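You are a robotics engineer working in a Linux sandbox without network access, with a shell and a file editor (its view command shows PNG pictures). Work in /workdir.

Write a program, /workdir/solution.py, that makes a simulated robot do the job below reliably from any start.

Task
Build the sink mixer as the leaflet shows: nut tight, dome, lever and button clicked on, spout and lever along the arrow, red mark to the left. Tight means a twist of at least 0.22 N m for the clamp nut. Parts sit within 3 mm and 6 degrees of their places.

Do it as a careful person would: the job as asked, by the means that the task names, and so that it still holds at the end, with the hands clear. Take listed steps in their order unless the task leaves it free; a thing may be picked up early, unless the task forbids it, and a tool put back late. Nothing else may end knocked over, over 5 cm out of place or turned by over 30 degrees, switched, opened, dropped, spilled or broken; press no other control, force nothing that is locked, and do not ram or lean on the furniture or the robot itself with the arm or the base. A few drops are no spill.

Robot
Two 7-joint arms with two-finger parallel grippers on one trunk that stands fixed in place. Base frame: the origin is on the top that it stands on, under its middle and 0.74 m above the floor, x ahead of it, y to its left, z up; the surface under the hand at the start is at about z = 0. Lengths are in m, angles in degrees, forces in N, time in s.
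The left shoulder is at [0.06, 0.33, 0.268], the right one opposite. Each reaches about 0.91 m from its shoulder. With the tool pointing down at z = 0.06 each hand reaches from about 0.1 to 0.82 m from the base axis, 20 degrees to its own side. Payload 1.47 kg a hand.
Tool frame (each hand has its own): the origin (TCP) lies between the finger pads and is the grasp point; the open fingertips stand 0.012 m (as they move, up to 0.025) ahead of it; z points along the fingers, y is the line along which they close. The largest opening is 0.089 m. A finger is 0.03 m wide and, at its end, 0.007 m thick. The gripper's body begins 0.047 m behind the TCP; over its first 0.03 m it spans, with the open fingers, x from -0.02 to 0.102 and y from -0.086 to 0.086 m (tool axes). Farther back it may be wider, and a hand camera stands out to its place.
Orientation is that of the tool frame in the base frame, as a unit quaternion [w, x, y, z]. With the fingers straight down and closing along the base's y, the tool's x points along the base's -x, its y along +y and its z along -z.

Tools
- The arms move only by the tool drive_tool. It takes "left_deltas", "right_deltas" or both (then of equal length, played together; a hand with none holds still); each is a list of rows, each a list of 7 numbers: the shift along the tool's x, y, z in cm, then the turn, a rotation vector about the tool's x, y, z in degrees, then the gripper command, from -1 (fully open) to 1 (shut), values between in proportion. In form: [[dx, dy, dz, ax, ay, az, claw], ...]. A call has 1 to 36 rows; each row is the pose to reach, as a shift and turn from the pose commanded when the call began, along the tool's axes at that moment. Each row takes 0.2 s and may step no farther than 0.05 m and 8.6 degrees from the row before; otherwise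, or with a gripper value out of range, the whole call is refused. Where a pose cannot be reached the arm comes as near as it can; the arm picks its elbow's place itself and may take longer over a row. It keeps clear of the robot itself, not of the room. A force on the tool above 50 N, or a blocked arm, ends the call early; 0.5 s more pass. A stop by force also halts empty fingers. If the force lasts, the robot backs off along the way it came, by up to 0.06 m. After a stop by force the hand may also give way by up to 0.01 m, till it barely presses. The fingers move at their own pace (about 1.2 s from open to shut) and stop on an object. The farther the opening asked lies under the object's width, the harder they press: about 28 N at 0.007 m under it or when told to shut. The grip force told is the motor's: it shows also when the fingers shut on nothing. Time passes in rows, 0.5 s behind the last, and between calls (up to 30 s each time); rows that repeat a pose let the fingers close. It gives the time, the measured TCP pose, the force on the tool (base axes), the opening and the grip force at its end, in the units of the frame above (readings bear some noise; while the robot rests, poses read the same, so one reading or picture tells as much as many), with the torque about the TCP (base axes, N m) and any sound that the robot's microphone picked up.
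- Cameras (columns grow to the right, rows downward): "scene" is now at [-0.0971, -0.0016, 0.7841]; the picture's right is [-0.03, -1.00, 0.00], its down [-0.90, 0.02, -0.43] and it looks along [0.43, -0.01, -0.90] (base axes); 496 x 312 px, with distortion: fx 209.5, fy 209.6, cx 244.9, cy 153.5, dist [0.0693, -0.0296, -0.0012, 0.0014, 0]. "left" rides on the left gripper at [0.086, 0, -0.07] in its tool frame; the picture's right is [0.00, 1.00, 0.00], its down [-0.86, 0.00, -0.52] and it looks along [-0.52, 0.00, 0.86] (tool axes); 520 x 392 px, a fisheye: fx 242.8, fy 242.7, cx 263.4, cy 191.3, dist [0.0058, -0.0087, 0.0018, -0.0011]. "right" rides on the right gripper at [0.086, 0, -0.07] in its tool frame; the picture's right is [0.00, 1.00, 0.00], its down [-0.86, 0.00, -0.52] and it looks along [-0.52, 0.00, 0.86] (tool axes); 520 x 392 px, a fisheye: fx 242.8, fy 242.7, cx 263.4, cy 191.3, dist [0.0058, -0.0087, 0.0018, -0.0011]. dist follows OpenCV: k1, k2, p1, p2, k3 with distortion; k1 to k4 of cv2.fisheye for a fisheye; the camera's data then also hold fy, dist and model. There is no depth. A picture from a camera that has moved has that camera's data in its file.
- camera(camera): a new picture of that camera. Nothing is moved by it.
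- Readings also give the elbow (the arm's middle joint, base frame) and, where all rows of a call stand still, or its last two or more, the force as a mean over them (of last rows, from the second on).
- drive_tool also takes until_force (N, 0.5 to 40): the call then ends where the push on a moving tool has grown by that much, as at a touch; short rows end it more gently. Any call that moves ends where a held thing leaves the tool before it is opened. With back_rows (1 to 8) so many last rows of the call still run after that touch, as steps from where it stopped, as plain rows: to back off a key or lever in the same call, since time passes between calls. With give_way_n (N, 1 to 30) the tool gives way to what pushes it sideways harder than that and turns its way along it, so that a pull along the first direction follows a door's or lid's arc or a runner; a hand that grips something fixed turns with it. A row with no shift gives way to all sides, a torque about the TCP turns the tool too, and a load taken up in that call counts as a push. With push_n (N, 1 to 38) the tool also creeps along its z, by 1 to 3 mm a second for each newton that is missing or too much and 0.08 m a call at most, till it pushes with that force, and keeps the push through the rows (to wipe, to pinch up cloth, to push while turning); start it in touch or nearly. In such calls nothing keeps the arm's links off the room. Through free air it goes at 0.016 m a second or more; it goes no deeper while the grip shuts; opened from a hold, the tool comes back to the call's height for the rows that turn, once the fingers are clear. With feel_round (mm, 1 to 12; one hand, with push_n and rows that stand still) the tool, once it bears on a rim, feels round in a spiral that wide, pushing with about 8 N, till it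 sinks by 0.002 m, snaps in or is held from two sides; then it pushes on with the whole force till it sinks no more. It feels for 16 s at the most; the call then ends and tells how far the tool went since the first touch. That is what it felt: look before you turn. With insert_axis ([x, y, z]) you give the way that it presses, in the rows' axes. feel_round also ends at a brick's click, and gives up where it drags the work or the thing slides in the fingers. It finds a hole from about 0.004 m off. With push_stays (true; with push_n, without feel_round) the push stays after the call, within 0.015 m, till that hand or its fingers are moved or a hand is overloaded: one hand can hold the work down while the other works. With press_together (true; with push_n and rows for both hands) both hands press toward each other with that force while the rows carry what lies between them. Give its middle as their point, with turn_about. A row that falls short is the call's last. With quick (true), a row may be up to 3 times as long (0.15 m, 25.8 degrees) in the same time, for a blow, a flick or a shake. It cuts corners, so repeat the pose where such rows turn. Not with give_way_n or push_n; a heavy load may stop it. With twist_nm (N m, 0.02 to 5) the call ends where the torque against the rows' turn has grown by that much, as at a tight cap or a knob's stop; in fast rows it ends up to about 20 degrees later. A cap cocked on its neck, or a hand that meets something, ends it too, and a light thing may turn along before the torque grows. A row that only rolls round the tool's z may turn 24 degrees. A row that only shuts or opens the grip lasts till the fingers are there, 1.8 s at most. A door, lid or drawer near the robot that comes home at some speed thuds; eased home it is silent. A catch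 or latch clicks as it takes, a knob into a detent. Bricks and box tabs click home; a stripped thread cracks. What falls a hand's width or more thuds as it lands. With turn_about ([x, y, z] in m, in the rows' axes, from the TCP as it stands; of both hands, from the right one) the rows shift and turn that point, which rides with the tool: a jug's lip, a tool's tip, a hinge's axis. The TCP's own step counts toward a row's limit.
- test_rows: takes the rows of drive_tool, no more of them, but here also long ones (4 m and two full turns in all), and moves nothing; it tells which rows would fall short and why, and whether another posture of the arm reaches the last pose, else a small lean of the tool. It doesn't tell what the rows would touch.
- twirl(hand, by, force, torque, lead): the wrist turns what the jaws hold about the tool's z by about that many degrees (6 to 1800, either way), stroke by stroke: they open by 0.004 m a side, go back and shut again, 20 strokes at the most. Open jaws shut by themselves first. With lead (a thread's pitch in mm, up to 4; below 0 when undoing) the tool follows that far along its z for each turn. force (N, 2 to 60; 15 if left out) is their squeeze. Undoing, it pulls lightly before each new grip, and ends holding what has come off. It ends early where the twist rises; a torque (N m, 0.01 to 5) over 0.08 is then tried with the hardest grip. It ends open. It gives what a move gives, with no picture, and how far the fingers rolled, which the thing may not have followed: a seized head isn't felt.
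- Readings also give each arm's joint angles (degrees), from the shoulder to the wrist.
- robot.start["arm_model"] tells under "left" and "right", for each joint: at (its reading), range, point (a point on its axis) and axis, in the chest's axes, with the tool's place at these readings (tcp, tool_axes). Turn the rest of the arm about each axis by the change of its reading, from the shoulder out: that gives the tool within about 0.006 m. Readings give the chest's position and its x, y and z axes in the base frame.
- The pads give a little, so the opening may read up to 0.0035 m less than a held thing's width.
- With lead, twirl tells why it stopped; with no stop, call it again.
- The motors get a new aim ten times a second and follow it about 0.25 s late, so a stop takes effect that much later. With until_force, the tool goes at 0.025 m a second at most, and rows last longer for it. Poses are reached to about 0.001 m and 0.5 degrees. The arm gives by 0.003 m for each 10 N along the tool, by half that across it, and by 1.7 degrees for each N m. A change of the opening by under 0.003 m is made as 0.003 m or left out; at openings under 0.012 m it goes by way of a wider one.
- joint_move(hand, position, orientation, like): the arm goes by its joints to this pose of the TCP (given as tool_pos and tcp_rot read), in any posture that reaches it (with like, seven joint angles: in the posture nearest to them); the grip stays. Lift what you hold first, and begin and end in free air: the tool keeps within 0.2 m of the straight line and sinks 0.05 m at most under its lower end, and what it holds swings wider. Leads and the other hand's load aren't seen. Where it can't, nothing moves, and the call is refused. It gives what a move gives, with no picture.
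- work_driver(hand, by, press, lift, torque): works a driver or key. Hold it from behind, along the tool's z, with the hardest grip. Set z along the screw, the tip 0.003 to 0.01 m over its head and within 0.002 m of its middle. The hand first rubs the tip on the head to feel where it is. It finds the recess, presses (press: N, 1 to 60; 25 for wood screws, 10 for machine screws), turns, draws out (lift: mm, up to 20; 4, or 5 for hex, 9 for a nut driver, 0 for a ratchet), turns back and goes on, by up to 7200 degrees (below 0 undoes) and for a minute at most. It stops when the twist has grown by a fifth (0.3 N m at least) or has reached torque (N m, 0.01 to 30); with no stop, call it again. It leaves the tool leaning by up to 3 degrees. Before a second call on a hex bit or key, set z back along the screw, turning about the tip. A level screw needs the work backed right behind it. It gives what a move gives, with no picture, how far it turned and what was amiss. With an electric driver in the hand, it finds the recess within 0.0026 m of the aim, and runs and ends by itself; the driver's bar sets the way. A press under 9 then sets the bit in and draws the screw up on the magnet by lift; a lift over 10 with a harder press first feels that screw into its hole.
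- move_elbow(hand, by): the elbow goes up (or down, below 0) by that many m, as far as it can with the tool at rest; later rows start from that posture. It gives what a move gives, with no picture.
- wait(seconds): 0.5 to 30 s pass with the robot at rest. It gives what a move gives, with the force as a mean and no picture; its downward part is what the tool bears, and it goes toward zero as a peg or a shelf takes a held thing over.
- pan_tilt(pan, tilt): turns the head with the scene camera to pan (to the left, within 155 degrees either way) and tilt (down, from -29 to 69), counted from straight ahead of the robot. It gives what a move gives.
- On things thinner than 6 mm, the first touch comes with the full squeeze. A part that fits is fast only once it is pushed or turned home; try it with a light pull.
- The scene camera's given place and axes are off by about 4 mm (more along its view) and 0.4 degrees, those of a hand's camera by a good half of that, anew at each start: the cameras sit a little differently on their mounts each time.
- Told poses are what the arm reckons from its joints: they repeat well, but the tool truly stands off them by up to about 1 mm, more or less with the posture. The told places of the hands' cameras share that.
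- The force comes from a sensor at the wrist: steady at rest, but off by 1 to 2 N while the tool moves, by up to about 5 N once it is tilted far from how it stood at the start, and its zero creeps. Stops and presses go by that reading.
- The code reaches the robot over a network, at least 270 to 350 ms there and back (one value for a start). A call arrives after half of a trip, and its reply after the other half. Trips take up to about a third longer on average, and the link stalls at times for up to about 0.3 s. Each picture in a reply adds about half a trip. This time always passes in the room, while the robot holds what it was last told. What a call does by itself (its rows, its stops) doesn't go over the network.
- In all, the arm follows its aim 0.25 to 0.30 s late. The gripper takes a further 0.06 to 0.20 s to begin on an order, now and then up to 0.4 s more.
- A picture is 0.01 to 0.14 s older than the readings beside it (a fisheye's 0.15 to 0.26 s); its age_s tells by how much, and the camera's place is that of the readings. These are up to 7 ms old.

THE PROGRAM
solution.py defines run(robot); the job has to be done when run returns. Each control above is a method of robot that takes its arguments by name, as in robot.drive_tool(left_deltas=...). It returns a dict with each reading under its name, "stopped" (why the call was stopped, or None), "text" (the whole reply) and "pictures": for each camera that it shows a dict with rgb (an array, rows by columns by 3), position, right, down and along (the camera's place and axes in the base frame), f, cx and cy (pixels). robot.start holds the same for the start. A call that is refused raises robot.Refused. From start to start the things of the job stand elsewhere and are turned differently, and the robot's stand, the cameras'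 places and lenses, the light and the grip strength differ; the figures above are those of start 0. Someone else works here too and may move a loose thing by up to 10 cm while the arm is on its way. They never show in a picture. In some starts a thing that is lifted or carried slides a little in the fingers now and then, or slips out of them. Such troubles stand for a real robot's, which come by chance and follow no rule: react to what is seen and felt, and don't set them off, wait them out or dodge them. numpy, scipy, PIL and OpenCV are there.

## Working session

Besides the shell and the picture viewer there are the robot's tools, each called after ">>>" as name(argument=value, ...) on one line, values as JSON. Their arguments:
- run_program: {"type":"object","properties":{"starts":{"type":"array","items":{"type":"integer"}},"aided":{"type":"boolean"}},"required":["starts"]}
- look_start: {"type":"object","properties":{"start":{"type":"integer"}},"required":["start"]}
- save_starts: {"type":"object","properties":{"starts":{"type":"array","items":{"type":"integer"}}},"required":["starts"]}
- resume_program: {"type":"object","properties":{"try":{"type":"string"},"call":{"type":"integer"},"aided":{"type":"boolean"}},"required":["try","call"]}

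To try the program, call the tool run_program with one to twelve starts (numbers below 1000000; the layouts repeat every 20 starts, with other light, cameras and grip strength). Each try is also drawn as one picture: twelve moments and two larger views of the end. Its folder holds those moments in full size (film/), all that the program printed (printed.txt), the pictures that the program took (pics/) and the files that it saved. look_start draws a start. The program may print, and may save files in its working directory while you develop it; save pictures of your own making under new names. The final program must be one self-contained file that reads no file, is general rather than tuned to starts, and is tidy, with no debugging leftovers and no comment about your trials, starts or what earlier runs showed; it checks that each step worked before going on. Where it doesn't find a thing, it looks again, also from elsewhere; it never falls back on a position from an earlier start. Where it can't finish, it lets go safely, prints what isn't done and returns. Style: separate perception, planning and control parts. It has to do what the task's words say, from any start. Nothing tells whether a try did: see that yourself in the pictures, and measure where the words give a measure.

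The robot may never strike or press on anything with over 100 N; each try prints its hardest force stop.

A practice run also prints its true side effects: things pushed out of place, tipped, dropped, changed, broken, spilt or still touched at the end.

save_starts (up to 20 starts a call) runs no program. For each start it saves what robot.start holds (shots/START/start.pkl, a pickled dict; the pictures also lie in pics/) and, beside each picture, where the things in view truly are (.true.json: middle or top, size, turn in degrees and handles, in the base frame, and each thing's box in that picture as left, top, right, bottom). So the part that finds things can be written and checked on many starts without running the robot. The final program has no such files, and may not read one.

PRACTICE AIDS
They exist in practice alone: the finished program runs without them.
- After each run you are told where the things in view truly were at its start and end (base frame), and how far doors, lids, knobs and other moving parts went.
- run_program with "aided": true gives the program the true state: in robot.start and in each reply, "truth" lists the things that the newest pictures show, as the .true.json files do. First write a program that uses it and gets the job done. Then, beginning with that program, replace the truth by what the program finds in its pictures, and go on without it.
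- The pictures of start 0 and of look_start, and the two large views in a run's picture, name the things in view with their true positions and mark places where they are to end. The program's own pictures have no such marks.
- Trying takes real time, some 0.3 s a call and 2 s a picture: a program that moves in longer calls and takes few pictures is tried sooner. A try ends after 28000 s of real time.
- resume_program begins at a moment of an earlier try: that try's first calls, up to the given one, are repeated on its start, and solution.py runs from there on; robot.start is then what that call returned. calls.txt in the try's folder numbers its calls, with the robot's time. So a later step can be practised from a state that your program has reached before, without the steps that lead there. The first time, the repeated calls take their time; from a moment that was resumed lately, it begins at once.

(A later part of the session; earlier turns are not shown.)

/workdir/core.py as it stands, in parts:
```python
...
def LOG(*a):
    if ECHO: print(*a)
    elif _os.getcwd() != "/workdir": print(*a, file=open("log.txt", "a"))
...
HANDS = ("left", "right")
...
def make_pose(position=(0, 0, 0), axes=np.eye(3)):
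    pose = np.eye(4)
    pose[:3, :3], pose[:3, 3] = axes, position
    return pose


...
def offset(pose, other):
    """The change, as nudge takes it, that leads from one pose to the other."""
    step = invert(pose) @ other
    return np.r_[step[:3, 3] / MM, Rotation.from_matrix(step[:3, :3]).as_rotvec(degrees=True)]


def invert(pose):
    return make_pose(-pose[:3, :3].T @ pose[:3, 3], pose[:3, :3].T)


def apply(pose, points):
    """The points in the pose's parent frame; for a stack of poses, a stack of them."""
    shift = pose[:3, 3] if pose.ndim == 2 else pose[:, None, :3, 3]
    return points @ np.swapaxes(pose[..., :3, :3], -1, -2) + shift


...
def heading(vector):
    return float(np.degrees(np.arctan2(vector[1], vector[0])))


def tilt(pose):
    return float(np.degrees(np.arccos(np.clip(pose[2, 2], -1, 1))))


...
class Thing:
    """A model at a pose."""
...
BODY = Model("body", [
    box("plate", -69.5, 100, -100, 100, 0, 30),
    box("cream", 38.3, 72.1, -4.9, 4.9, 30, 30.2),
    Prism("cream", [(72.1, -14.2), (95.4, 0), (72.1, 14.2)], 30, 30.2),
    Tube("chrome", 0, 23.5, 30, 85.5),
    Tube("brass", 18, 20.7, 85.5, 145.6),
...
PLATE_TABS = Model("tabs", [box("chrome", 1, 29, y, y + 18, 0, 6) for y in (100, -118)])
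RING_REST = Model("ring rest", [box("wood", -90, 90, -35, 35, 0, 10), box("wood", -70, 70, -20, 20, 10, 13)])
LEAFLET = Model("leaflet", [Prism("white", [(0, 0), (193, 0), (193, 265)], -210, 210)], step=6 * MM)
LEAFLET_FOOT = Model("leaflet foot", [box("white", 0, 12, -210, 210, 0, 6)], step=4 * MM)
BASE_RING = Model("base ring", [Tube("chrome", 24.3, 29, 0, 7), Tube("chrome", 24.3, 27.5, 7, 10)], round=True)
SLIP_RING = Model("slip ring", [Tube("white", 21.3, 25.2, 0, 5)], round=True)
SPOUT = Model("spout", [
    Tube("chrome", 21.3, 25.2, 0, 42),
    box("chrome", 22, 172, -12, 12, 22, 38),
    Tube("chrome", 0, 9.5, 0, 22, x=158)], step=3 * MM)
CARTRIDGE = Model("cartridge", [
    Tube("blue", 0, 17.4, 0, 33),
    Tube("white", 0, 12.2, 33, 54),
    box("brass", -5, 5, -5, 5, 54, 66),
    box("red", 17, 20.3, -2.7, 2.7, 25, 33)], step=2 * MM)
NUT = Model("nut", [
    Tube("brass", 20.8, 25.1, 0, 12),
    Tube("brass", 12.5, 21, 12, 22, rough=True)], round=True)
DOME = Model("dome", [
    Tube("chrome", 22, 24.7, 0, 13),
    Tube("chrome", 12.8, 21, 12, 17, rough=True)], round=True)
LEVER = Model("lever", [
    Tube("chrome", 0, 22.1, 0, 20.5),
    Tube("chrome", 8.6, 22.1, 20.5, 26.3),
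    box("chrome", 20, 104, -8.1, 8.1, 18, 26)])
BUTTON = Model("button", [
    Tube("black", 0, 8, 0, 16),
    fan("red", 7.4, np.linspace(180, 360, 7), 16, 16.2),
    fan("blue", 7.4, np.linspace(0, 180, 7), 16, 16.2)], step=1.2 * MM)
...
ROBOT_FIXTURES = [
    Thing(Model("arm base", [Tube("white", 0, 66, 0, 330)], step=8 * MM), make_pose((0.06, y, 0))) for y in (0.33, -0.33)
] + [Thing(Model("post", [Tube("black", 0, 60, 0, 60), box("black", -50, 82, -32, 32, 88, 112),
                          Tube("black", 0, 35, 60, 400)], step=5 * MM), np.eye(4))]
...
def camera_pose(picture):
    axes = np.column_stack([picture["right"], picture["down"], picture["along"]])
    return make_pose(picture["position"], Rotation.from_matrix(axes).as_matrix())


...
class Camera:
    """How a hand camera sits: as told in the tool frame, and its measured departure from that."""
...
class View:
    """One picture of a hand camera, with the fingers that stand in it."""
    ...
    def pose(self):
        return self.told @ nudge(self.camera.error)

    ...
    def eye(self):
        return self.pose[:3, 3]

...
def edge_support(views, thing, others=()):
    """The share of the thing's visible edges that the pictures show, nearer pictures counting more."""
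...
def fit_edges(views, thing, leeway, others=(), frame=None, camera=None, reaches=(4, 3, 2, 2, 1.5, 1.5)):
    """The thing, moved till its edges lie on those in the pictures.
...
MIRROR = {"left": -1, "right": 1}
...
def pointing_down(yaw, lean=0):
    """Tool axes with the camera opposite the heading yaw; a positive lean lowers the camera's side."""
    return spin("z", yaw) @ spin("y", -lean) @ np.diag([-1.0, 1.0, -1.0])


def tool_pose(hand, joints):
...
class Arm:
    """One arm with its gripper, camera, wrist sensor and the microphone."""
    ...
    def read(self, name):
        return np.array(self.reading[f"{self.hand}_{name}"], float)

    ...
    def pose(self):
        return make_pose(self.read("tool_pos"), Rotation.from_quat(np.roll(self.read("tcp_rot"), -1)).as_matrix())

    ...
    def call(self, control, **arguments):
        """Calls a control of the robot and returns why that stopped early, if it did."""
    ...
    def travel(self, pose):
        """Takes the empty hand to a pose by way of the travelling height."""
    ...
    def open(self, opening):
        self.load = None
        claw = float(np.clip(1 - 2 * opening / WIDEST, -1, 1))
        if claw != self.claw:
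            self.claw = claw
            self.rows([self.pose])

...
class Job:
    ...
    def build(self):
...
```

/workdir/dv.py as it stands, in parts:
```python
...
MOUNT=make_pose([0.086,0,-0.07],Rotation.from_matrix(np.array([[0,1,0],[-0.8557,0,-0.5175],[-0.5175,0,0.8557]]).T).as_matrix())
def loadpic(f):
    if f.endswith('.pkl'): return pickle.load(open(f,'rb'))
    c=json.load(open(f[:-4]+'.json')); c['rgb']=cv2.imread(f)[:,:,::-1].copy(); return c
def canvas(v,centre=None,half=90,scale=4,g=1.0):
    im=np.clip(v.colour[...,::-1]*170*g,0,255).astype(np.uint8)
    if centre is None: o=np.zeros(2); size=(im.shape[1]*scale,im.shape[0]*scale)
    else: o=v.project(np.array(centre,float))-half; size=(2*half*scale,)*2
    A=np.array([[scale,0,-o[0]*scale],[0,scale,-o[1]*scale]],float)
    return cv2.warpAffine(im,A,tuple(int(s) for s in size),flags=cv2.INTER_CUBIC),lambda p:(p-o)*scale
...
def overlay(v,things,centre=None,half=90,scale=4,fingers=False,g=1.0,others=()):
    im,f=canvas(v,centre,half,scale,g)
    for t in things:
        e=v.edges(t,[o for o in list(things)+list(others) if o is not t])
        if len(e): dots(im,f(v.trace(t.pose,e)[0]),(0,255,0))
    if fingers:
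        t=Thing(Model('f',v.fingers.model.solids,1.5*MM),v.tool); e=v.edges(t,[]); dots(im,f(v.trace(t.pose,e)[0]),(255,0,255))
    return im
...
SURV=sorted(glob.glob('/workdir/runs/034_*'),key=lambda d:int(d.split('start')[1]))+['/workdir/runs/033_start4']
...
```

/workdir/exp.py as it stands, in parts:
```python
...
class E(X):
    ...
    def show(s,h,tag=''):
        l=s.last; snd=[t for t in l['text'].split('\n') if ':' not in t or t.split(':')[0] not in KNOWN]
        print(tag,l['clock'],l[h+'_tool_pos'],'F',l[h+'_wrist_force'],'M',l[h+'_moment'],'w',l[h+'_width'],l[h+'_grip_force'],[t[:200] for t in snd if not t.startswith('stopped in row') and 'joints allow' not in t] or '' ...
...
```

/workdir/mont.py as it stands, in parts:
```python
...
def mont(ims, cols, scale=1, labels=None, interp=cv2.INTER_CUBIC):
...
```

```bash
cd /workdir; ls runs/036_start0 runs/036_start0/film | head -80; cat runs/036_start0/printed.txt; tail -20 runs/036_start0/calls.txt | cut -c1-200; cat mont.py
```

```text
runs/036_start0:
000_study.pkl
001_look_base_ring.pkl
002_grasp_base_ring.pkl
003_held_base_ring.pkl
004_held_base_ring.pkl
005_check_base_ring.pkl
006_look_slip_ring.pkl
007_grasp_slip_ring.pkl
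008_held_slip_ring.pkl
009_held_slip_ring.pkl
010_check_slip_ring.pkl
011_look_spout.pkl
012_grasp_spout.pkl
013_held_spout.pkl
014_held_spout.pkl
calls.txt
film
film.png
log.txt
pics
printed.txt
solution.py

runs/036_start0/film:
00_0s.png
01_13s.png
02_34s.png
03_52s.png
04_68s.png
05_85s.png
06_132s.png
07_147s.png
08_164s.png
09_187s.png
10_233s.png
11_256s.png
the spout did not go on; trying again
Stopped: holding
Not done: spout, slip ring, cartridge, nut, dome, lever, button
90 218.6 s drive_tool
91 219.0 s camera
92 221.8 s drive_tool
93 224.5 s drive_tool
94 226.3 s drive_tool
95 226.6 s camera
96 232.5 s drive_tool
97 234.0 s drive_tool
98 234.4 s camera
99 236.6 s drive_tool
100 237.9 s drive_tool
101 239.2 s drive_tool
102 239.6 s camera
103 242.4 s drive_tool
104 243.7 s drive_tool
105 245.0 s drive_tool
106 246.9 s drive_tool
107 251.1 s drive_tool
108 253.8 s drive_tool
109 255.6 s drive_tool
import sys, cv2, numpy as np
def mont(ims, cols, scale=1, labels=None, interp=cv2.INTER_CUBIC):
    ims=[cv2.resize(i,None,fx=scale,fy=scale,interpolation=interp) if scale!=1 else i.copy() for i in ims]
    h=max(i.shape[0] for i in ims); w=max(i.shape[1] for i in ims)
    rows=(len(ims)+cols-1)//cols
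    out=np.zeros((rows*h,cols*w,3),np.uint8)
    for k,i in enumerate(ims):
        if i.ndim==2: i=cv2.cvtColor(i,cv2.COLOR_GRAY2BGR)
        r,c=divmod(k,cols)
        out[r*h:r*h+i.shape[0],c*w:c*w+i.shape[1]]=i
        if labels: cv2.putText(out,str(labels[k]),(c*w+3,r*h+14),cv2.FONT_HERSHEY_SIMPLEX,0.45,(0,255,255),1)
    return out
if __name__=='__main__':
    out=sys.argv[1]; cols=int(sys.argv[2]); sc=float(sys.argv[3]); fs=sys.argv[4:]
    cv2.imwrite(out,mont([cv2.imread(f) for f in fs],cols,sc,[f.split('/')[-1] for f in fs]))
```

```bash
cd /workdir; cat >> dv.py <<'EOF'
MODELS={m.name:m for m in [BODY,PLATE_TABS,RING_REST,LEAFLET,LEAFLET_FOOT,BASE_RING,SLIP_RING,SPOUT,CARTRIDGE,NUT,DOME,LEVER,BUTTON]+[t.model for t in ROBOT_FIXTURES]}
def unplain(x):
    if isinstance(x,tuple) and x and x[0]=='thing': return Thing(MODELS[x[1]],x[2])
    if isinstance(x,tuple) and x and x[0]=='view': return View(x[1],Camera(x[2],x[3]),x[4])
    if isinstance(x,list): return [unplain(i) for i in x]
    return x
def load(f):
    f=sorted(glob.glob(f))[0]
    return {k:unplain(v) for k,v in pickle.load(open(f,'rb')).items()}
EOF
cat > t_show.py <<'EOF'
"t_show.py run_dir pattern... : overlays of saved fits"
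import sys
from dv import *
ims=[];lab=[]
half=int(os.environ.get('H',110)); sc=int(os.environ.get('S',3))
for pat in sys.argv[1:]:
  for f in sorted(glob.glob(pat)):
    d=load(f); t=d.get('thing') or d.get('expected') or d.get('before'); v=d['view']
    o=d.get('others',[]) if 'look' not in f else []
    c=t.position+t.pose[:3,2]*0.01
    ims.append(overlay(v,[t]+o,c,half,sc)); lab.append(f.split('/')[-2][:3]+'/'+f.split('/')[-1][:-4])
    if os.environ.get('RAW'): ims.append(canvas(v,c,half,sc)[0]); lab.append('')
cv2.imwrite('v/show.png',mont(ims,int(os.environ.get('C',2)),1,lab))
EOF
RAW=1 python3 t_show.py 'runs/036*/01[34]*'
```

```text
(no output)
```

View /workdir/v/show.png

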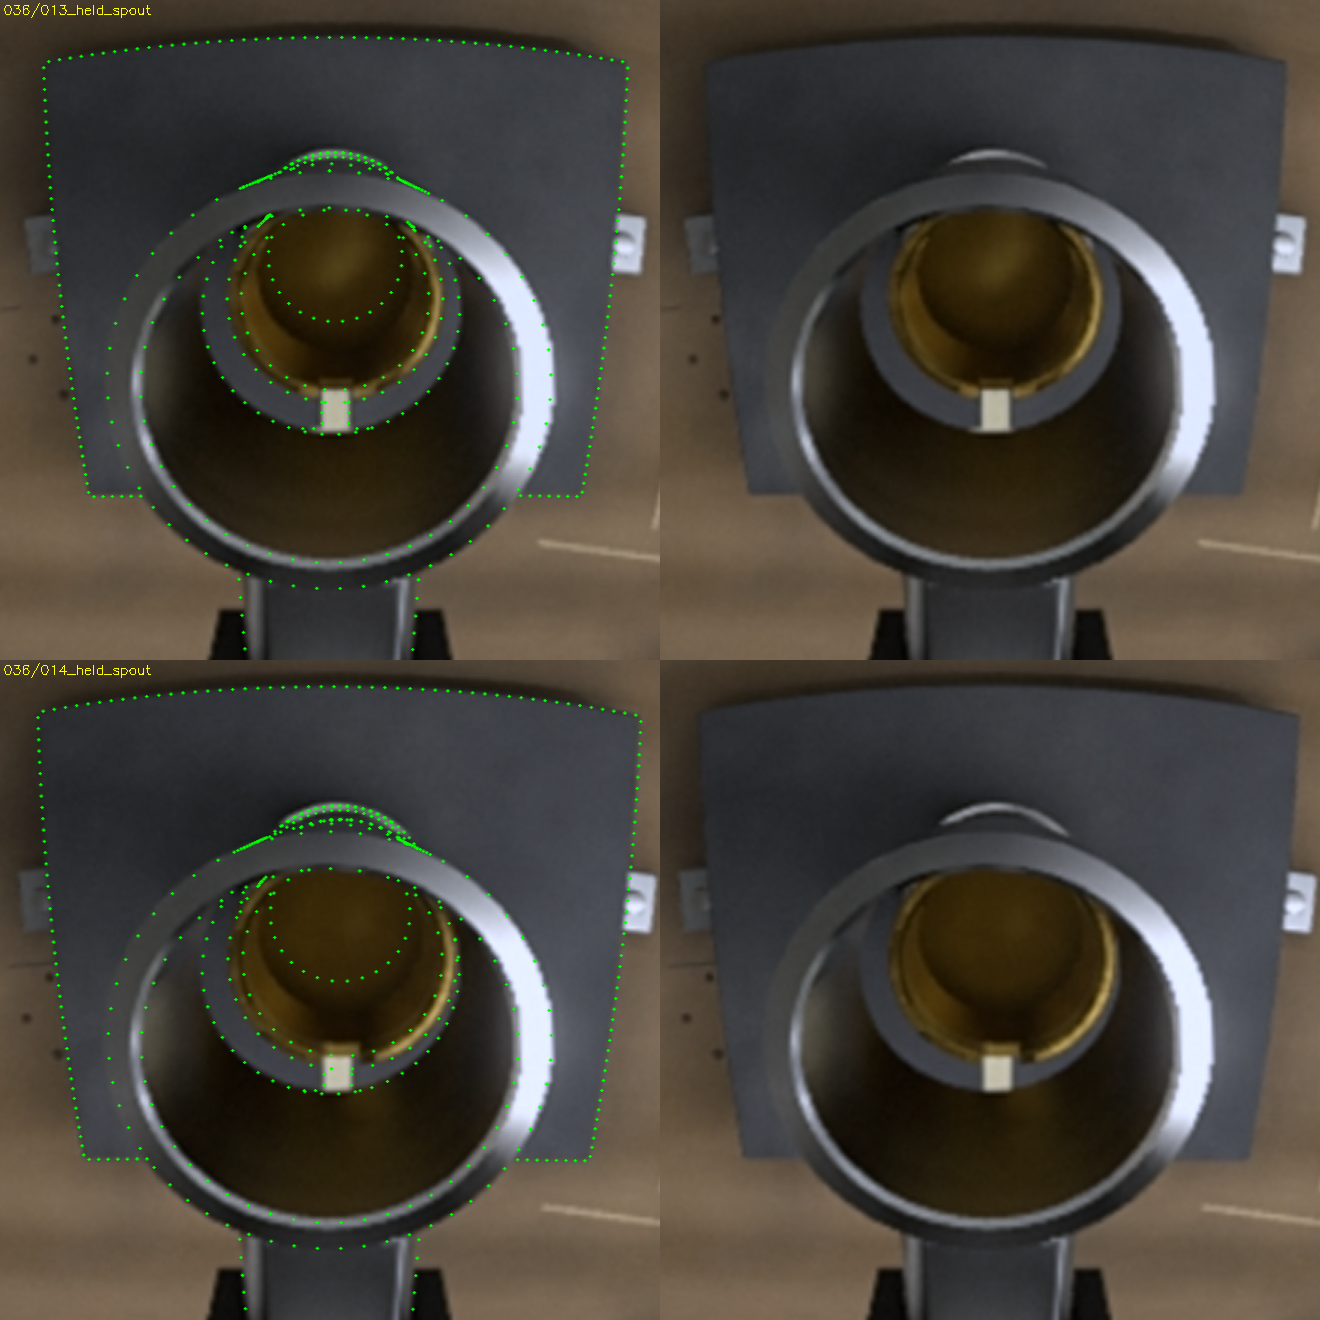

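```bash
cd /workdir; cat > x.sh <<'EOF'
#!/bin/sh
# x.sh file.py : installs core + an experiment as solution.py
python3 build.py && cat core.py "$1" > solution.py
EOF
chmod +x x.sh; cat > x1.py <<'EOF'

def run(robot):
    arm = Arm(robot, "left")
    arm.travel(make_pose((0.30, 0.05, 0.2), pointing_down(180)))
    cmd = np.zeros(3); p0 = arm.pose
    def step(d, hold=1):
        nonlocal cmd
        cmd = cmd + d
        arm.call("drive_tool", left_deltas=[[*(np.array(d) / 10).tolist(), 0, 0, 0, -1]] * (1 + hold))
        o = offset(p0, arm.pose)
        LOG("STEP", np.array(d), "cmd", cmd, "meas", o, "err", o[:3] - cmd)
    for k in range(3): step([0, 0, 0])
    for ax in range(3):
        e = np.eye(3)[ax]
        for s in (0.3, 0.3, 0.3, 0.3, 0.3, -0.3, -0.3, -0.3, -0.3, -0.3, 1, -1, 3, -3):
            step(e * s)
    for k in range(3): step([0, 0, 0], 5)
    for k in range(4): step([0, 0, 5], 5)
EOF
./x.sh x1.py
```

```text
(no output)
```

>>> run_program(starts=[0])

```text
start 0: the program ran to its end; ended at 80 s after 54 calls; force stops 0; side effects: none; picture: runs/037_start0/film.png
truly, at the start (base frame, m): base ring middle [0.189, 0.269, 0.005], turned 114.0 degrees; slip ring middle [0.324, 0.41, 0.021], turned -75.0 degrees; swivel spout middle [0.495, 0.35, 0.021], turned -177.0 degrees; slip ring middle [0.347, 0.323, 0.021], turned -75.0 degrees; tap cartridge middle [0.241, -0.167, 0.033], turned -170.0 degrees; clamp nut middle [0.318, -0.307, 0.011], turned -8.0 degrees; dome cover middle [0.119, -0.143, 0.008], turned -8.0 degrees; tap lever middle [0.379, -0.15, 0.014], turned -106.0 degrees; index button middle [0.314, -0.24, 0.008], turned 18.0 degrees; mixer leaflet middle [0.662, 0.045, 0.133], turned -91.0 degrees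; ring rest middle [0.335, 0.367, 0.012], turned -75.0 degrees
truly, at the end (base frame, m): base ring middle [0.189, 0.269, 0.005], turned 114.0 degrees; slip ring middle [0.324, 0.41, 0.021], turned -75.0 degrees; swivel spout middle [0.495, 0.35, 0.021], turned -177.0 degrees; slip ring middle [0.347, 0.323, 0.021], turned -75.0 degrees; tap cartridge middle [0.241, -0.167, 0.033], turned -170.0 degrees; clamp nut middle [0.318, -0.307, 0.011], turned -8.0 degrees; dome cover middle [0.119, -0.143, 0.008], turned -8.0 degrees; tap lever middle [0.379, -0.15, 0.014], turned -106.0 degrees; index button middle [0.314, -0.24, 0.008], turned 18.0 degrees; ring rest middle [0.335, 0.367, 0.012], turned -75.0 degrees; mixer leaflet middle [0.662, 0.045, 0.133], turned -91.0 degrees
```

```bash
cd /workdir; grep STEP runs/037*/log.txt
```

```text
STEP [0 0 0] cmd [0. 0. 0.] meas [-0.   -0.   -0.4  -0.11  0.   -0.  ] err [-0.  -0.  -0.4]
STEP [0 0 0] cmd [0. 0. 0.] meas [-0.   -0.   -0.4  -0.11  0.   -0.  ] err [-0.  -0.  -0.4]
STEP [0 0 0] cmd [0. 0. 0.] meas [ 0.    0.1  -0.3  -0.11  0.   -0.  ] err [ 0.   0.1 -0.3]
STEP [0.3 0.  0. ] cmd [0.3 0.  0. ] meas [-0.1  -0.   -0.3  -0.11  0.   -0.  ] err [-0.4 -0.  -0.3]
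STEP [0.3 0.  0. ] cmd [0.6 0.  0. ] meas [-0.1  -0.   -0.3  -0.11  0.   -0.  ] err [-0.7 -0.  -0.3]
STEP [0.3 0.  0. ] cmd [0.9 0.  0. ] meas [-0.   -0.   -0.3  -0.11  0.   -0.  ] err [-0.9 -0.  -0.3]
STEP [0.3 0.  0. ] cmd [1.2 0.  0. ] meas [ 0.9   0.2  -0.2  -0.11  0.   -0.  ] err [-0.3  0.2 -0.2]
STEP [0.3 0.  0. ] cmd [1.5 0.  0. ] meas [ 0.8   0.2  -0.2  -0.11  0.   -0.  ] err [-0.7  0.2 -0.2]
STEP [-0.3 -0.  -0. ] cmd [1.2 0.  0. ] meas [ 0.8   0.2  -0.2  -0.11  0.   -0.  ] err [-0.4  0.2 -0.2]
STEP [-0.3 -0.  -0. ] cmd [0.9 0.  0. ] meas [ 0.8   0.2  -0.2  -0.11  0.   -0.  ] err [-0.1  0.2 -0.2]
STEP [-0.3 -0.  -0. ] cmd [0.6 0.  0. ] meas [-0.   -0.   -0.1  -0.11  0.   -0.  ] err [-0.6 -0.  -0.1]
STEP [-0.3 -0.  -0. ] cmd [0.3 0.  0. ] meas [ 0.    0.1  -0.2  -0.11  0.   -0.  ] err [-0.3  0.1 -0.2]
STEP [-0.3 -0.  -0. ] cmd [-0.  0.  0.] meas [ 0.    0.1  -0.2  -0.11  0.   -0.  ] err [ 0.   0.1 -0.2]
STEP [1. 0. 0.] cmd [1. 0. 0.] meas [ 1.    0.1  -0.3  -0.11  0.   -0.  ] err [ 0.   0.1 -0.3]
STEP [-1. -0. -0.] cmd [-0.  0.  0.] meas [-0.4   0.   -0.   -0.11  0.   -0.  ] err [-0.4  0.  -0. ]
STEP [3. 0. 0.] cmd [3. 0. 0.] meas [ 2.6   0.29 -0.5  -0.11  0.   -0.  ] err [-0.4   0.29 -0.5 ]
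STEP [-3. -0. -0.] cmd [0. 0. 0.] meas [-0.2   0.2  -0.1  -0.11  0.   -0.  ] err [-0.2  0.2 -0.1]
STEP [0.  0.3 0. ] cmd [0.  0.3 0. ] meas [-0.1   0.2  -0.1  -0.11  0.   -0.  ] err [-0.1 -0.1 -0.1]
STEP [0.  0.3 0. ] cmd [0.  0.6 0. ] meas [-0.1   0.2  -0.1  -0.11  0.   -0.  ] err [-0.1 -0.4 -0.1]
STEP [0.  0.3 0. ] cmd [0.  0.9 0. ] meas [-0.2   1.4  -0.1  -0.11  0.   -0.  ] err [-0.2  0.5 -0.1]
STEP [0.  0.3 0. ] cmd [0.  1.2 0. ] meas [-0.2   1.3  -0.1  -0.11  0.   -0.  ] err [-0.2  0.1 -0.1]
STEP [0.  0.3 0. ] cmd [0.  1.5 0. ] meas [-0.2   1.3  -0.1  -0.11  0.   -0.  ] err [-0.2 -0.2 -0.1]
STEP [-0.  -0.3 -0. ] cmd [0.  1.2 0. ] meas [-0.2   1.3  -0.1  -0.11  0.   -0.  ] err [-0.2  0.1 -0.1]
STEP [-0.  -0.3 -0. ] cmd [0.  0.9 0. ] meas [-0.2   1.3  -0.1  -0.11  0.   -0.  ] err [-0.2  0.4 -0.1]
STEP [-0.  -0.3 -0. ] cmd [0.  0.6 0. ] meas [-0.2   1.3  -0.1  -0.11  0.   -0.  ] err [-0.2  0.7 -0.1]
STEP [-0.  -0.3 -0. ] cmd [0.  0.3 0. ] meas [-0.1   0.   -0.1  -0.11  0.   -0.  ] err [-0.1 -0.3 -0.1]
STEP [-0.  -0.3 -0. ] cmd [ 0. -0.  0.] meas [-0.1   0.1  -0.1  -0.11  0.   -0.  ] err [-0.1  0.1 -0.1]
STEP [0. 1. 0.] cmd [0. 1. 0.] meas [ 0.1   1.4  -0.2  -0.11  0.   -0.  ] err [ 0.1  0.4 -0.2]
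STEP [-0. -1. -0.] cmd [ 0. -0.  0.] meas [-0.1   0.2  -0.1  -0.11  0.   -0.  ] err [-0.1  0.2 -0.1]
STEP [0. 3. 0.] cmd [0. 3. 0.] meas [ 0.01  3.4   0.09 -0.11  0.   -0.  ] err [0.01 0.4  0.09]
STEP [-0. -3. -0.] cmd [0. 0. 0.] meas [-0.3  -0.2   0.   -0.11  0.   -0.  ] err [-0.3 -0.2  0. ]
STEP [0.  0.  0.3] cmd [0.  0.  0.3] meas [-0.3   0.   -0.1  -0.11  0.   -0.  ] err [-0.3  0.  -0.4]
STEP [0.  0.  0.3] cmd [0.  0.  0.6] meas [-0.3   0.   -0.1  -0.11  0.   -0.  ] err [-0.3  0.  -0.7]
STEP [0.  0.  0.3] cmd [0.  0.  0.9] meas [-0.3   0.   -0.1  -0.11  0.   -0.  ] err [-0.3  0.  -1. ]
STEP [0.  0.  0.3] cmd [0.  0.  1.2] meas [-0.2   0.2   1.1  -0.11  0.   -0.  ] err [-0.2  0.2 -0.1]
STEP [0.  0.  0.3] cmd [0.  0.  1.5] meas [-0.2   0.2   1.   -0.11  0.   -0.  ] err [-0.2  0.2 -0.5]
STEP [-0.  -0.  -0.3] cmd [0.  0.  1.2] meas [-0.2   0.2   1.   -0.11  0.   -0.  ] err [-0.2  0.2 -0.2]
STEP [-0.  -0.  -0.3] cmd [0.  0.  0.9] meas [-0.2   0.2   1.   -0.11  0.   -0.  ] err [-0.2  0.2  0.1]
STEP [-0.  -0.  -0.3] cmd [0.  0.  0.6] meas [-0.3   0.   -0.1  -0.11  0.   -0.  ] err [-0.3  0.  -0.7]
STEP [-0.  -0.  -0.3] cmd [0.  0.  0.3] meas [-0.3   0.   -0.   -0.11  0.   -0.  ] err [-0.3  0.  -0.3]
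STEP [-0.  -0.  -0.3] cmd [ 0.  0. -0.] meas [-0.3   0.   -0.   -0.11  0.   -0.  ] err [-0.3  0.  -0. ]
STEP [0. 0. 1.] cmd [0. 0. 1.] meas [-0.3   0.   -0.   -0.11  0.   -0.  ] err [-0.3  0.  -1. ]
STEP [-0. -0. -1.] cmd [ 0.  0. -0.] meas [-0.3   0.   -0.   -0.11  0.   -0.  ] err [-0.3  0.  -0. ]
STEP [0. 0. 3.] cmd [0. 0. 3.] meas [-0.4   0.01  2.5  -0.11  0.   -0.  ] err [-0.4   0.01 -0.5 ]
STEP [-0. -0. -3.] cmd [0. 0. 0.] meas [-0.6  -0.4  -0.8  -0.11  0.   -0.  ] err [-0.6 -0.4 -0.8]
STEP [0 0 0] cmd [0. 0. 0.] meas [-0.6  -0.4  -0.6  -0.11  0.   -0.  ] err [-0.6 -0.4 -0.6]
STEP [0 0 0] cmd [0. 0. 0.] meas [-0.6  -0.4  -0.6  -0.11  0.   -0.  ] err [-0.6 -0.4 -0.6]
STEP [0 0 0] cmd [0. 0. 0.] meas [-0.6  -0.4  -0.6  -0.11  0.   -0.  ] err [-0.6 -0.4 -0.6]
STEP [0 0 5] cmd [0. 0. 5.] meas [-0.3   0.11  4.6  -0.11  0.   -0.  ] err [-0.3   0.11 -0.4 ]
STEP [0 0 5] cmd [ 0.  0. 10.] meas [-0.1   0.12  9.2  -0.11  0.   -0.  ] err [-0.1   0.12 -0.8 ]
STEP [0 0 5] cmd [ 0.  0. 15.] meas [-0.4   0.03 14.1  -0.11  0.   -0.  ] err [-0.4   0.03 -0.9 ]
STEP [0 0 5] cmd [ 0.  0. 20.] meas [-0.5   0.14 19.1  -0.11  0.   -0.  ] err [-0.5   0.14 -0.9 ]
```

```bash
cd /workdir; cat > t_aim.py <<'EOF'
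import sys
from dv import *
for f in sorted(glob.glob(sys.argv[1])):
    d=load(f); v=d['view']; body=d['others'][0]; t=d['thing']
    oth=d['others'][1:]+[t]
    b=fit_edges([v],body,(0.7,0.7,0.7,0.1,0.1,0.1),oth,make_pose(v.tool[:3,3]),reaches=(3,2,1.5,1.5))
    top=np.array([0,0,0.1456])
    print(f[-24:],'held-body',offset(make_pose(body.position),make_pose(t.position))[:3],'tilt',round(tilt(t.pose),2),'tool tilt',round(tilt(v.tool@np.diag([1,-1,-1,1])),2),'body shift',(apply(b.pose,top)-apply(body.pose,top))*1000,offset(body.pose,b.pose)[3:],round(edge_support([v],b,oth),2))
EOF
python3 t_aim.py 'runs/036*/*held*'
```

```text
0/003_held_base_ring.pkl held-body [ -0.34   1.65 166.08] tilt 0.09 tool tilt 24.9 body shift [-0.24  0.03 -0.23] [0.04 0.09 0.01] 0.64
0/004_held_base_ring.pkl held-body [ -0.06   1.64 157.82] tilt 0.24 tool tilt 24.91 body shift [-0.08 -0.08 -0.07] [0.05 0.12 0.01] 0.65
0/008_held_slip_ring.pkl held-body [  1.92  -0.78 165.9 ] tilt 0.8 tool tilt 0.03 body shift [-0.1   0.11  0.11] [-0.03  0.05  0.01] 0.62
0/009_held_slip_ring.pkl held-body [  1.13   0.64 157.73] tilt 0.3 tool tilt 1.1 body shift [0.07 0.17 0.22] [-0.04  0.01  0.01] 0.63
tart0/013_held_spout.pkl held-body [  1.81   0.66 165.61] tilt 0.19 tool tilt 0.43 body shift [ 0.41 -0.23 -0.38] [-0.06  0.04  0.  ] 0.7
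tart0/014_held_spout.pkl held-body [  0.29   2.1  157.29] tilt 0.15 tool tilt 0.19 body shift [ 0.41  0.04 -0.14] [-0.06  0.    0.  ] 0.69
```

```bash
cd /workdir; cat > t1.py <<'EOF'
from dv import *
np.set_printoptions(precision=4)
for f in sorted(glob.glob('runs/036*/*held*')):
    d=load(f); v=d['view']; print(f[-22:], v.tool[:3,3]*1000, heading(-v.tool[:,0]), d['thing'].position*1000, d['others'][0].position*1000, (invert(v.tool)@d['thing'].pose)[:3,3]*1000)
print(v.camera.mount); print({k:x for k,x in v.picture.items() if k!='rgb'})
EOF
python3 t1.py; cat start0/pics/000_left.json
```

```text
003_held_base_ring.pkl [362.0391  52.2408 193.1505] 150.35347596594528 [359.8629  52.526  166.0792] [360.2031  50.8713   0.    ] [ 9.5546  0.907  25.4079]
004_held_base_ring.pkl [362.5405  52.3515 184.7664] 150.33185863771968 [360.143   52.5116 157.8227] [360.2031  50.8713   0.    ] [ 9.3868  1.115  25.3453]
008_held_slip_ring.pkl [362.7306  51.8029 188.0159] 105.1829209042869 [362.1243  50.0938 165.897 ] [360.2031  50.8713   0.    ] [ 1.4947  1.0441 22.1181]
009_held_slip_ring.pkl [361.9547  53.759  179.8084] 105.1554457521907 [361.332   51.5076 157.7316] [360.2031  50.8713   0.    ] [ 1.5941  1.2747 22.106 ]
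rt0/013_held_spout.pkl [301.5834  52.9737 206.32  ] 179.9337550694024 [362.0102  51.5271 165.6117] [360.2031  50.8713   0.    ] [60.1511  1.2466 41.1211]
rt0/014_held_spout.pkl [300.4125  54.387  198.3601] -179.8653773967057 [360.496   52.974  157.2883] [360.2031  50.8713   0.    ] [60.0139  1.4308 41.1729]
[[ 0.0004 -0.8559 -0.5171  0.0854]
 [ 1.     -0.0001  0.0009  0.001 ]
 [-0.0008 -0.5171  0.8559 -0.0709]
 [ 0.      0.      0.      1.    ]]
{'position': array([0.3857, 0.0538, 0.2694]), 'right': array([ 0.0027, -1.    ,  0.0038]), 'down': array([-0.8567, -0.0004,  0.5157]), 'along': array([-0.5157, -0.0047, -0.8567]), 'f': 242.8, 'cx': 263.4, 'cy': 191.3, 'fy': 242.7, 'dist': array([ 0.0058, -0.0087,  0.0018, -0.0011]), 'model': 'fisheye', 'age_s': 0.219}
{"position": [0.2686, 0.1684, 0.4514], "right": [-0.0004, 1.0, 0.0008], "down": [0.8559, -0.0001, 0.5171], "along": [0.5171, 0.0009, -0.8559], "f": 242.8, "cx": 263.4, "cy": 191.3, "fy": 242.7, "dist": [0.0058, -0.0087, 0.0018, -0.0011], "model": "fisheye", "age_s": 0.202}
```

```bash
cd /workdir; cat > t1.py <<'EOF'
from dv import *
for d in SURV[:3]:
  for h in HANDS:
    for k in range(8):
        p=loadpic(f'{d}/{h}{k}.pkl'); r=p['read']
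        T=make_pose(r[h+'_tool_pos'],Rotation.from_quat(np.roll(r[h+'_tcp_rot'],-1)).as_matrix())
        C=camera_pose(p); N=T@MOUNT
        Tk=tool_pose(h,np.array(r[h+'_joint angles']))
        print(d[-8:],h[0],k,'yaw %4.0f'%heading(-T[:,0]),T[:3,3]*1000,'cam-nominal base',(C[:3,3]-N[:3,3])*1000,'rot',Rotation.from_matrix(C[:3,:3]@N[:3,:3].T).as_rotvec(degrees=True),'fk-told',(Tk-T)[:3,3]*1000)
EOF
python3 t1.py
```

```text
Traceback (most recent call last):
  File "/workdir/t1.py", line 6, in <module>
    T=make_pose(r[h+'_tool_pos'],Rotation.from_quat(np.roll(r[h+'_tcp_rot'],-1)).as_matrix())
                ~^^^^^^^^^^^^^^^
KeyError: 'left_tool_pos'
```

```bash
cd /workdir; python3 -c "
from dv import *
p=loadpic(SURV[0]+'/left0.pkl'); print({k:v for k,v in p['read'].items() if k not in('truth','text')})"; sed -n 1,60p xlib.py
```

```text
{'stopped': None, 'taken': ''}
import numpy as np, pickle, os
from scipy.spatial.transform import Rotation as Rot
def q2R(q): return Rot.from_quat([q[1],q[2],q[3],q[0]]).as_matrix()
def R2q(R):
    x,y,z,w=Rot.from_matrix(R).as_quat(); return [float(w),float(x),float(y),float(z)]
DOWN=np.diag([-1.,1,-1])
def Rz(d): return Rot.from_euler('z',d,degrees=True).as_matrix()
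def Ry(d): return Rot.from_euler('y',d,degrees=True).as_matrix()
def Rx(d): return Rot.from_euler('x',d,degrees=True).as_matrix()
def down(yaw=0,pitch=0): return Rz(yaw)@Ry(-pitch)@DOWN   # pitch>0: fingers lean toward +x(yawed)
CAM=np.array([0.086,0,-0.07]); ALONG=np.array([-0.5175,0,0.8557])
def claw(w): return float(np.clip(1-2*w/0.0887,-1,1))
class X:
    def __init__(s,robot):
        s.r=robot; s.last=dict(robot.start); s.g={'left':-1.,'right':-1.}; s.log=[]
    def upd(s,r):
        s.last.update({k:v for k,v in r.items()}); return r
    def pose(s,h): return np.array(s.last[h+'_tool_pos'],float), q2R(s.last[h+'_tcp_rot'])
    def rows(s,h,p,R,g=None,step=0.04,astep=8,n=None):
        p0,R0=s.pose(h)
        if R is None: R=R0
        d=R0.T@(np.array(p)-p0); rv=Rot.from_matrix(R0.T@R).as_rotvec(degrees=True)
        n=n or max(1,int(np.ceil(max(np.linalg.norm(d)/step,np.linalg.norm(rv)/astep))))
        if g is not None: s.g[h]=g
        return [[*map(float,d*100*k/n),*map(float,rv*k/n),s.g[h]] for k in range(1,n+1)]
    def move(s,h,p,R=None,g=None,step=0.04,astep=8,n=None,hold=0,**kw):
        for _ in range(5):
            rows=s.rows(h,p,R,g,step,astep,n)
            more=len(rows)>36
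            rows=(rows+[rows[-1]]*hold)[:36]
            r=s.upd(s.r.drive_tool(**{h+'_deltas':rows},**kw))
            if r['stopped'] or not more: break
        if r['stopped']: print('stopped',r['stopped'])
        return r
    def grip(s,h,w=None,g=None):
        s.g[h]=claw(w) if g is None else g
        r=s.upd(s.r.drive_tool(**{h+'_deltas':[[0,0,0,0,0,0,s.g[h]]]}))
        return r
    def jm(s,h,p,R,**kw):
        return s.upd(s.r.joint_move(hand=h,position=[float(v) for v in p],orientation=R2q(R),**kw))
    def shot(s,c,name):
        r=s.upd(s.r.camera(camera=c))
        d=dict(r['pictures'][c]); d['read']={k:v for k,v in r.items() if k!='pictures'}
        pickle.dump(d,open(name+'.pkl','wb')); return d
    def look(s,h,target,dist,R,name=None,**kw):
        p=np.array(target)-R@(CAM+ALONG*dist)
        s.move(h,p,R,**kw)
        if name: return s.shot(h,name)
    def show(s,h,tag=''):
        l=s.last
        print(tag,'t',l['clock'],h,l[h+'_tool_pos'],l[h+'_tcp_rot'],'F',l[h+'_wrist_force'],'M',l[h+'_moment'],'w',l[h+'_width'],l[h+'_grip_force'],'q',l[h+'_joint angles'])
```

```bash
cd /workdir; cat > x1.py <<'EOF'

def run(robot):
    MOUNT=make_pose([0.086,0,-0.07],Rotation.from_matrix(np.array([[0,1,0],[-0.8557,0,-0.5175],[-0.5175,0,0.8557]]).T).as_matrix())
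    for hand in HANDS:
        arm = Arm(robot, hand); s=-MIRROR[hand]
        def rep(pic):
            T=arm.pose; C=camera_pose(pic); N=T@MOUNT
            Tk=tool_pose(hand,arm.read('joint angles'))
            LOG('REP',hand[0],'yaw %4.0f'%heading(-T[:,0]),T[:3,3]*1000,'cam-nom base',(C[:3,3]-N[:3,3])*1000,'tool',T[:3,:3].T@(C[:3,3]-N[:3,3])*1000,'rot',Rotation.from_matrix(C[:3,:3]@N[:3,:3].T).as_rotvec(degrees=True),'fk-told',(Tk-T)[:3,3]*1000)
        rep(robot.start['pictures'][hand])
        for x,y,z,yaw in ((0.36,0.25,0.28,0),(0.36,0.25,0.28,90),(0.36,0.25,0.28,180),(0.36,0.25,0.28,270),(0.5,0.25,0.2,90),(0.25,0.3,0.2,90)):
            arm.travel(make_pose((x,s*y,z), pointing_down(s*yaw)))
            rep(robot.camera(camera=hand)['pictures'][hand])
            arm.call('wait',seconds=1)
            rep(robot.camera(camera=hand)['pictures'][hand])
EOF
./x.sh x1.py
```

```text
(no output)
```

>>> run_program(starts=[0])

```text
start 0: the program ran to its end; ended at 81 s after 54 calls; force stops 0; side effects: none; picture: runs/038_start0/film.png
truly, at the start (base frame, m): base ring middle [0.189, 0.269, 0.005], turned 114.0 degrees; slip ring middle [0.324, 0.41, 0.021], turned -75.0 degrees; swivel spout middle [0.495, 0.35, 0.021], turned -177.0 degrees; slip ring middle [0.347, 0.323, 0.021], turned -75.0 degrees; tap cartridge middle [0.241, -0.167, 0.033], turned -170.0 degrees; clamp nut middle [0.318, -0.307, 0.011], turned -8.0 degrees; dome cover middle [0.119, -0.143, 0.008], turned -8.0 degrees; tap lever middle [0.379, -0.15, 0.014], turned -106.0 degrees; index button middle [0.314, -0.24, 0.008], turned 18.0 degrees; mixer leaflet middle [0.662, 0.045, 0.133], turned -91.0 degrees; ring rest middle [0.335, 0.367, 0.012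], turned -75.0 degrees
truly, at the end (base frame, m): base ring middle [0.189, 0.269, 0.005], turned 114.0 degrees; slip ring middle [0.324, 0.41, 0.021], turned -75.0 degrees; swivel spout middle [0.495, 0.35, 0.021], turned -177.0 degrees; slip ring middle [0.347, 0.323, 0.021], turned -75.0 degrees; tap cartridge middle [0.241, -0.167, 0.033], turned -170.0 degrees; clamp nut middle [0.318, -0.307, 0.011], turned -8.0 degrees; dome cover middle [0.119, -0.143, 0.008], turned -8.0 degrees; tap lever middle [0.379, -0.15, 0.014], turned -106.0 degrees; index button middle [0.314, -0.24, 0.008], turned 18.0 degrees; ring rest middle [0.335, 0.367, 0.012], turned -75.0 degrees
```

```bash
cd /workdir; grep REP runs/038*/log.txt
```

```text
REP l yaw   -0 [354.  167.4 380.5] cam-nom base [0.6 1.  0.9] tool [-0.6  1.  -0.9] rot [0.05 0.03 0.02] fk-told [-0.06  0.07  0.42]
REP l yaw   -0 [360.1 250.3 279.8] cam-nom base [0.64 0.87 0.97] tool [-0.64  0.87 -0.97] rot [0.02 0.01 0.1 ] fk-told [0.3  0.05 0.39]
REP l yaw   -0 [360.2 250.1 280.2] cam-nom base [0.54 1.14 0.67] tool [-0.54  1.14 -0.67] rot [ 0.01  0.01 -0.01] fk-told [ 0.01 -0.43 -0.  ]
REP l yaw   90 [360.3 250.3 279.9] cam-nom base [0.34 1.6  0.74] tool [-1.6  -0.34 -0.74] rot [-0.14  0.03  0.06] fk-told [0.19 0.25 0.38]
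REP l yaw   90 [360.2 250.2 279.9] cam-nom base [0.34 1.5  0.5 ] tool [-1.5  -0.34 -0.5 ] rot [0.02 0.02 0.04] fk-told [ 0.2  -0.02  0.38]
REP l yaw -180 [360.1 250.2 279.6] cam-nom base [-0.2   0.96  0.5 ] tool [-0.2  -0.96 -0.5 ] rot [ 0.01  0.   -0.05] fk-told [0.32 0.1  0.51]
REP l yaw -180 [360.1 250.2 279.5] cam-nom base [-0.2   1.13  0.6 ] tool [-0.2  -1.13 -0.6 ] rot [0.01 0.   0.04] fk-told [0.34 0.09 0.07]
REP l yaw  -90 [360.  250.1 280. ] cam-nom base [0.48 0.8  0.8 ] tool [ 0.8   0.49 -0.8 ] rot [ 0.04  0.07 -0.1 ] fk-told [ 0.35 -0.16  0.53]
REP l yaw  -90 [360.  250.1 280. ] cam-nom base [0.24 0.8  0.8 ] tool [ 0.8   0.25 -0.8 ] rot [0.04 0.07 0.04] fk-told [ 0.35 -0.16  0.53]
REP l yaw   90 [500.3 249.3 199.5] cam-nom base [-0.32  1.4   1.  ] tool [-1.4   0.32 -1.  ] rot [-0.   -0.03  0.05] fk-told [-0.07  0.36  0.27]
REP l yaw   90 [500.3 249.4 199.8] cam-nom base [-0.22  1.3   0.8 ] tool [-1.3   0.22 -0.8 ] rot [-0.   -0.03  0.05] fk-told [-0.07  0.26 -0.03]
REP l yaw   90 [249.7 299.8 199.9] cam-nom base [0.48 1.6  0.4 ] tool [-1.6  -0.48 -0.4 ] rot [0.01 0.14 0.05] fk-told [-0.23  0.2  -0.47]
REP l yaw   90 [250.  299.8 200.1] cam-nom base [0.08 1.8  0.44] tool [-1.8  -0.08 -0.44] rot [-0.15 -0.02  0.04] fk-told [-0.21  0.19 -0.25]
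REP r yaw   -0 [ 425.4 -182.1  310.7] cam-nom base [0.5  0.46 0.1 ] tool [-0.5   0.46 -0.1 ] rot [ 0.02 -0.02  0.01] fk-told [-0.03 -0.03 -0.13]
REP r yaw    0 [ 359.8 -249.9  280.2] cam-nom base [0.3  0.34 0.2 ] tool [-0.3   0.34 -0.2 ] rot [-0.02  0.02  0.01] fk-told [-0.47  0.23 -0.27]
REP r yaw    0 [ 359.8 -250.   280.1] cam-nom base [0.4  0.44 0.3 ] tool [-0.4   0.44 -0.3 ] rot [-0.02  0.01  0.01] fk-told [ 0.02  0.14 -0.03]
REP r yaw  -90 [ 359.9 -249.9  279.8] cam-nom base [-0.1  -0.1   0.37] tool [-0.1  -0.1  -0.37] rot [0.08 0.   0.09] fk-told [ 0.02 -0.16  0.32]
REP r yaw  -90 [ 359.9 -249.9  279.8] cam-nom base [ 0.02 -0.1   0.37] tool [-0.1   0.02 -0.36] rot [0.08 0.   0.03] fk-told [ 0.02 -0.16  0.32]
REP r yaw  180 [ 359.6 -250.1  279.8] cam-nom base [-0.14  0.16 -0.03] tool [-0.14 -0.16  0.03] rot [ 0.04 -0.02  0.06] fk-told [-0.11  0.19 -0.12]
REP r yaw -180 [ 359.6 -250.1  279.8] cam-nom base [-0.14  0.09 -0.03] tool [-0.14 -0.09  0.03] rot [ 0.05 -0.01 -0.03] fk-told [-0.11  0.19 -0.12]
REP r yaw   90 [ 359.9 -249.9  280.3] cam-nom base [-0.2  0.7  0.2] tool [-0.7  0.2 -0.2] rot [-0.06 -0.04  0.09] fk-told [-0.02  0.08  0.06]
REP r yaw   90 [ 359.8 -249.9  280.2] cam-nom base [-0.24  0.6   0.3 ] tool [-0.6   0.24 -0.3 ] rot [-0.05 -0.04 -0.05] fk-told [0.08 0.08 0.16]
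REP r yaw  -90 [ 500.6 -250.1  200.1] cam-nom base [0.08 0.1  0.13] tool [ 0.1   0.08 -0.12] rot [0.11 0.01 0.02] fk-told [-0.16 -0.37 -0.35]
REP r yaw  -90 [ 500.6 -250.1  200. ] cam-nom base [0.08 0.1  0.13] tool [ 0.1   0.08 -0.12] rot [0.1  0.03 0.02] fk-told [ 0.26 -0.29 -0.12]
REP r yaw  -90 [ 249.9 -300.7  200.2] cam-nom base [0.09 0.1  0.6 ] tool [ 0.1   0.09 -0.6 ] rot [ 0.06  0.06 -0.  ] fk-told [-0.15 -0.06 -0.02]
REP r yaw  -90 [ 250.2 -300.6  200.5] cam-nom base [-0.31 -0.    0.4 ] tool [ 0.   -0.31 -0.4 ] rot [ 0.05 -0.11 -0.  ] fk-told [-0.13 -0.1   0.09]
```

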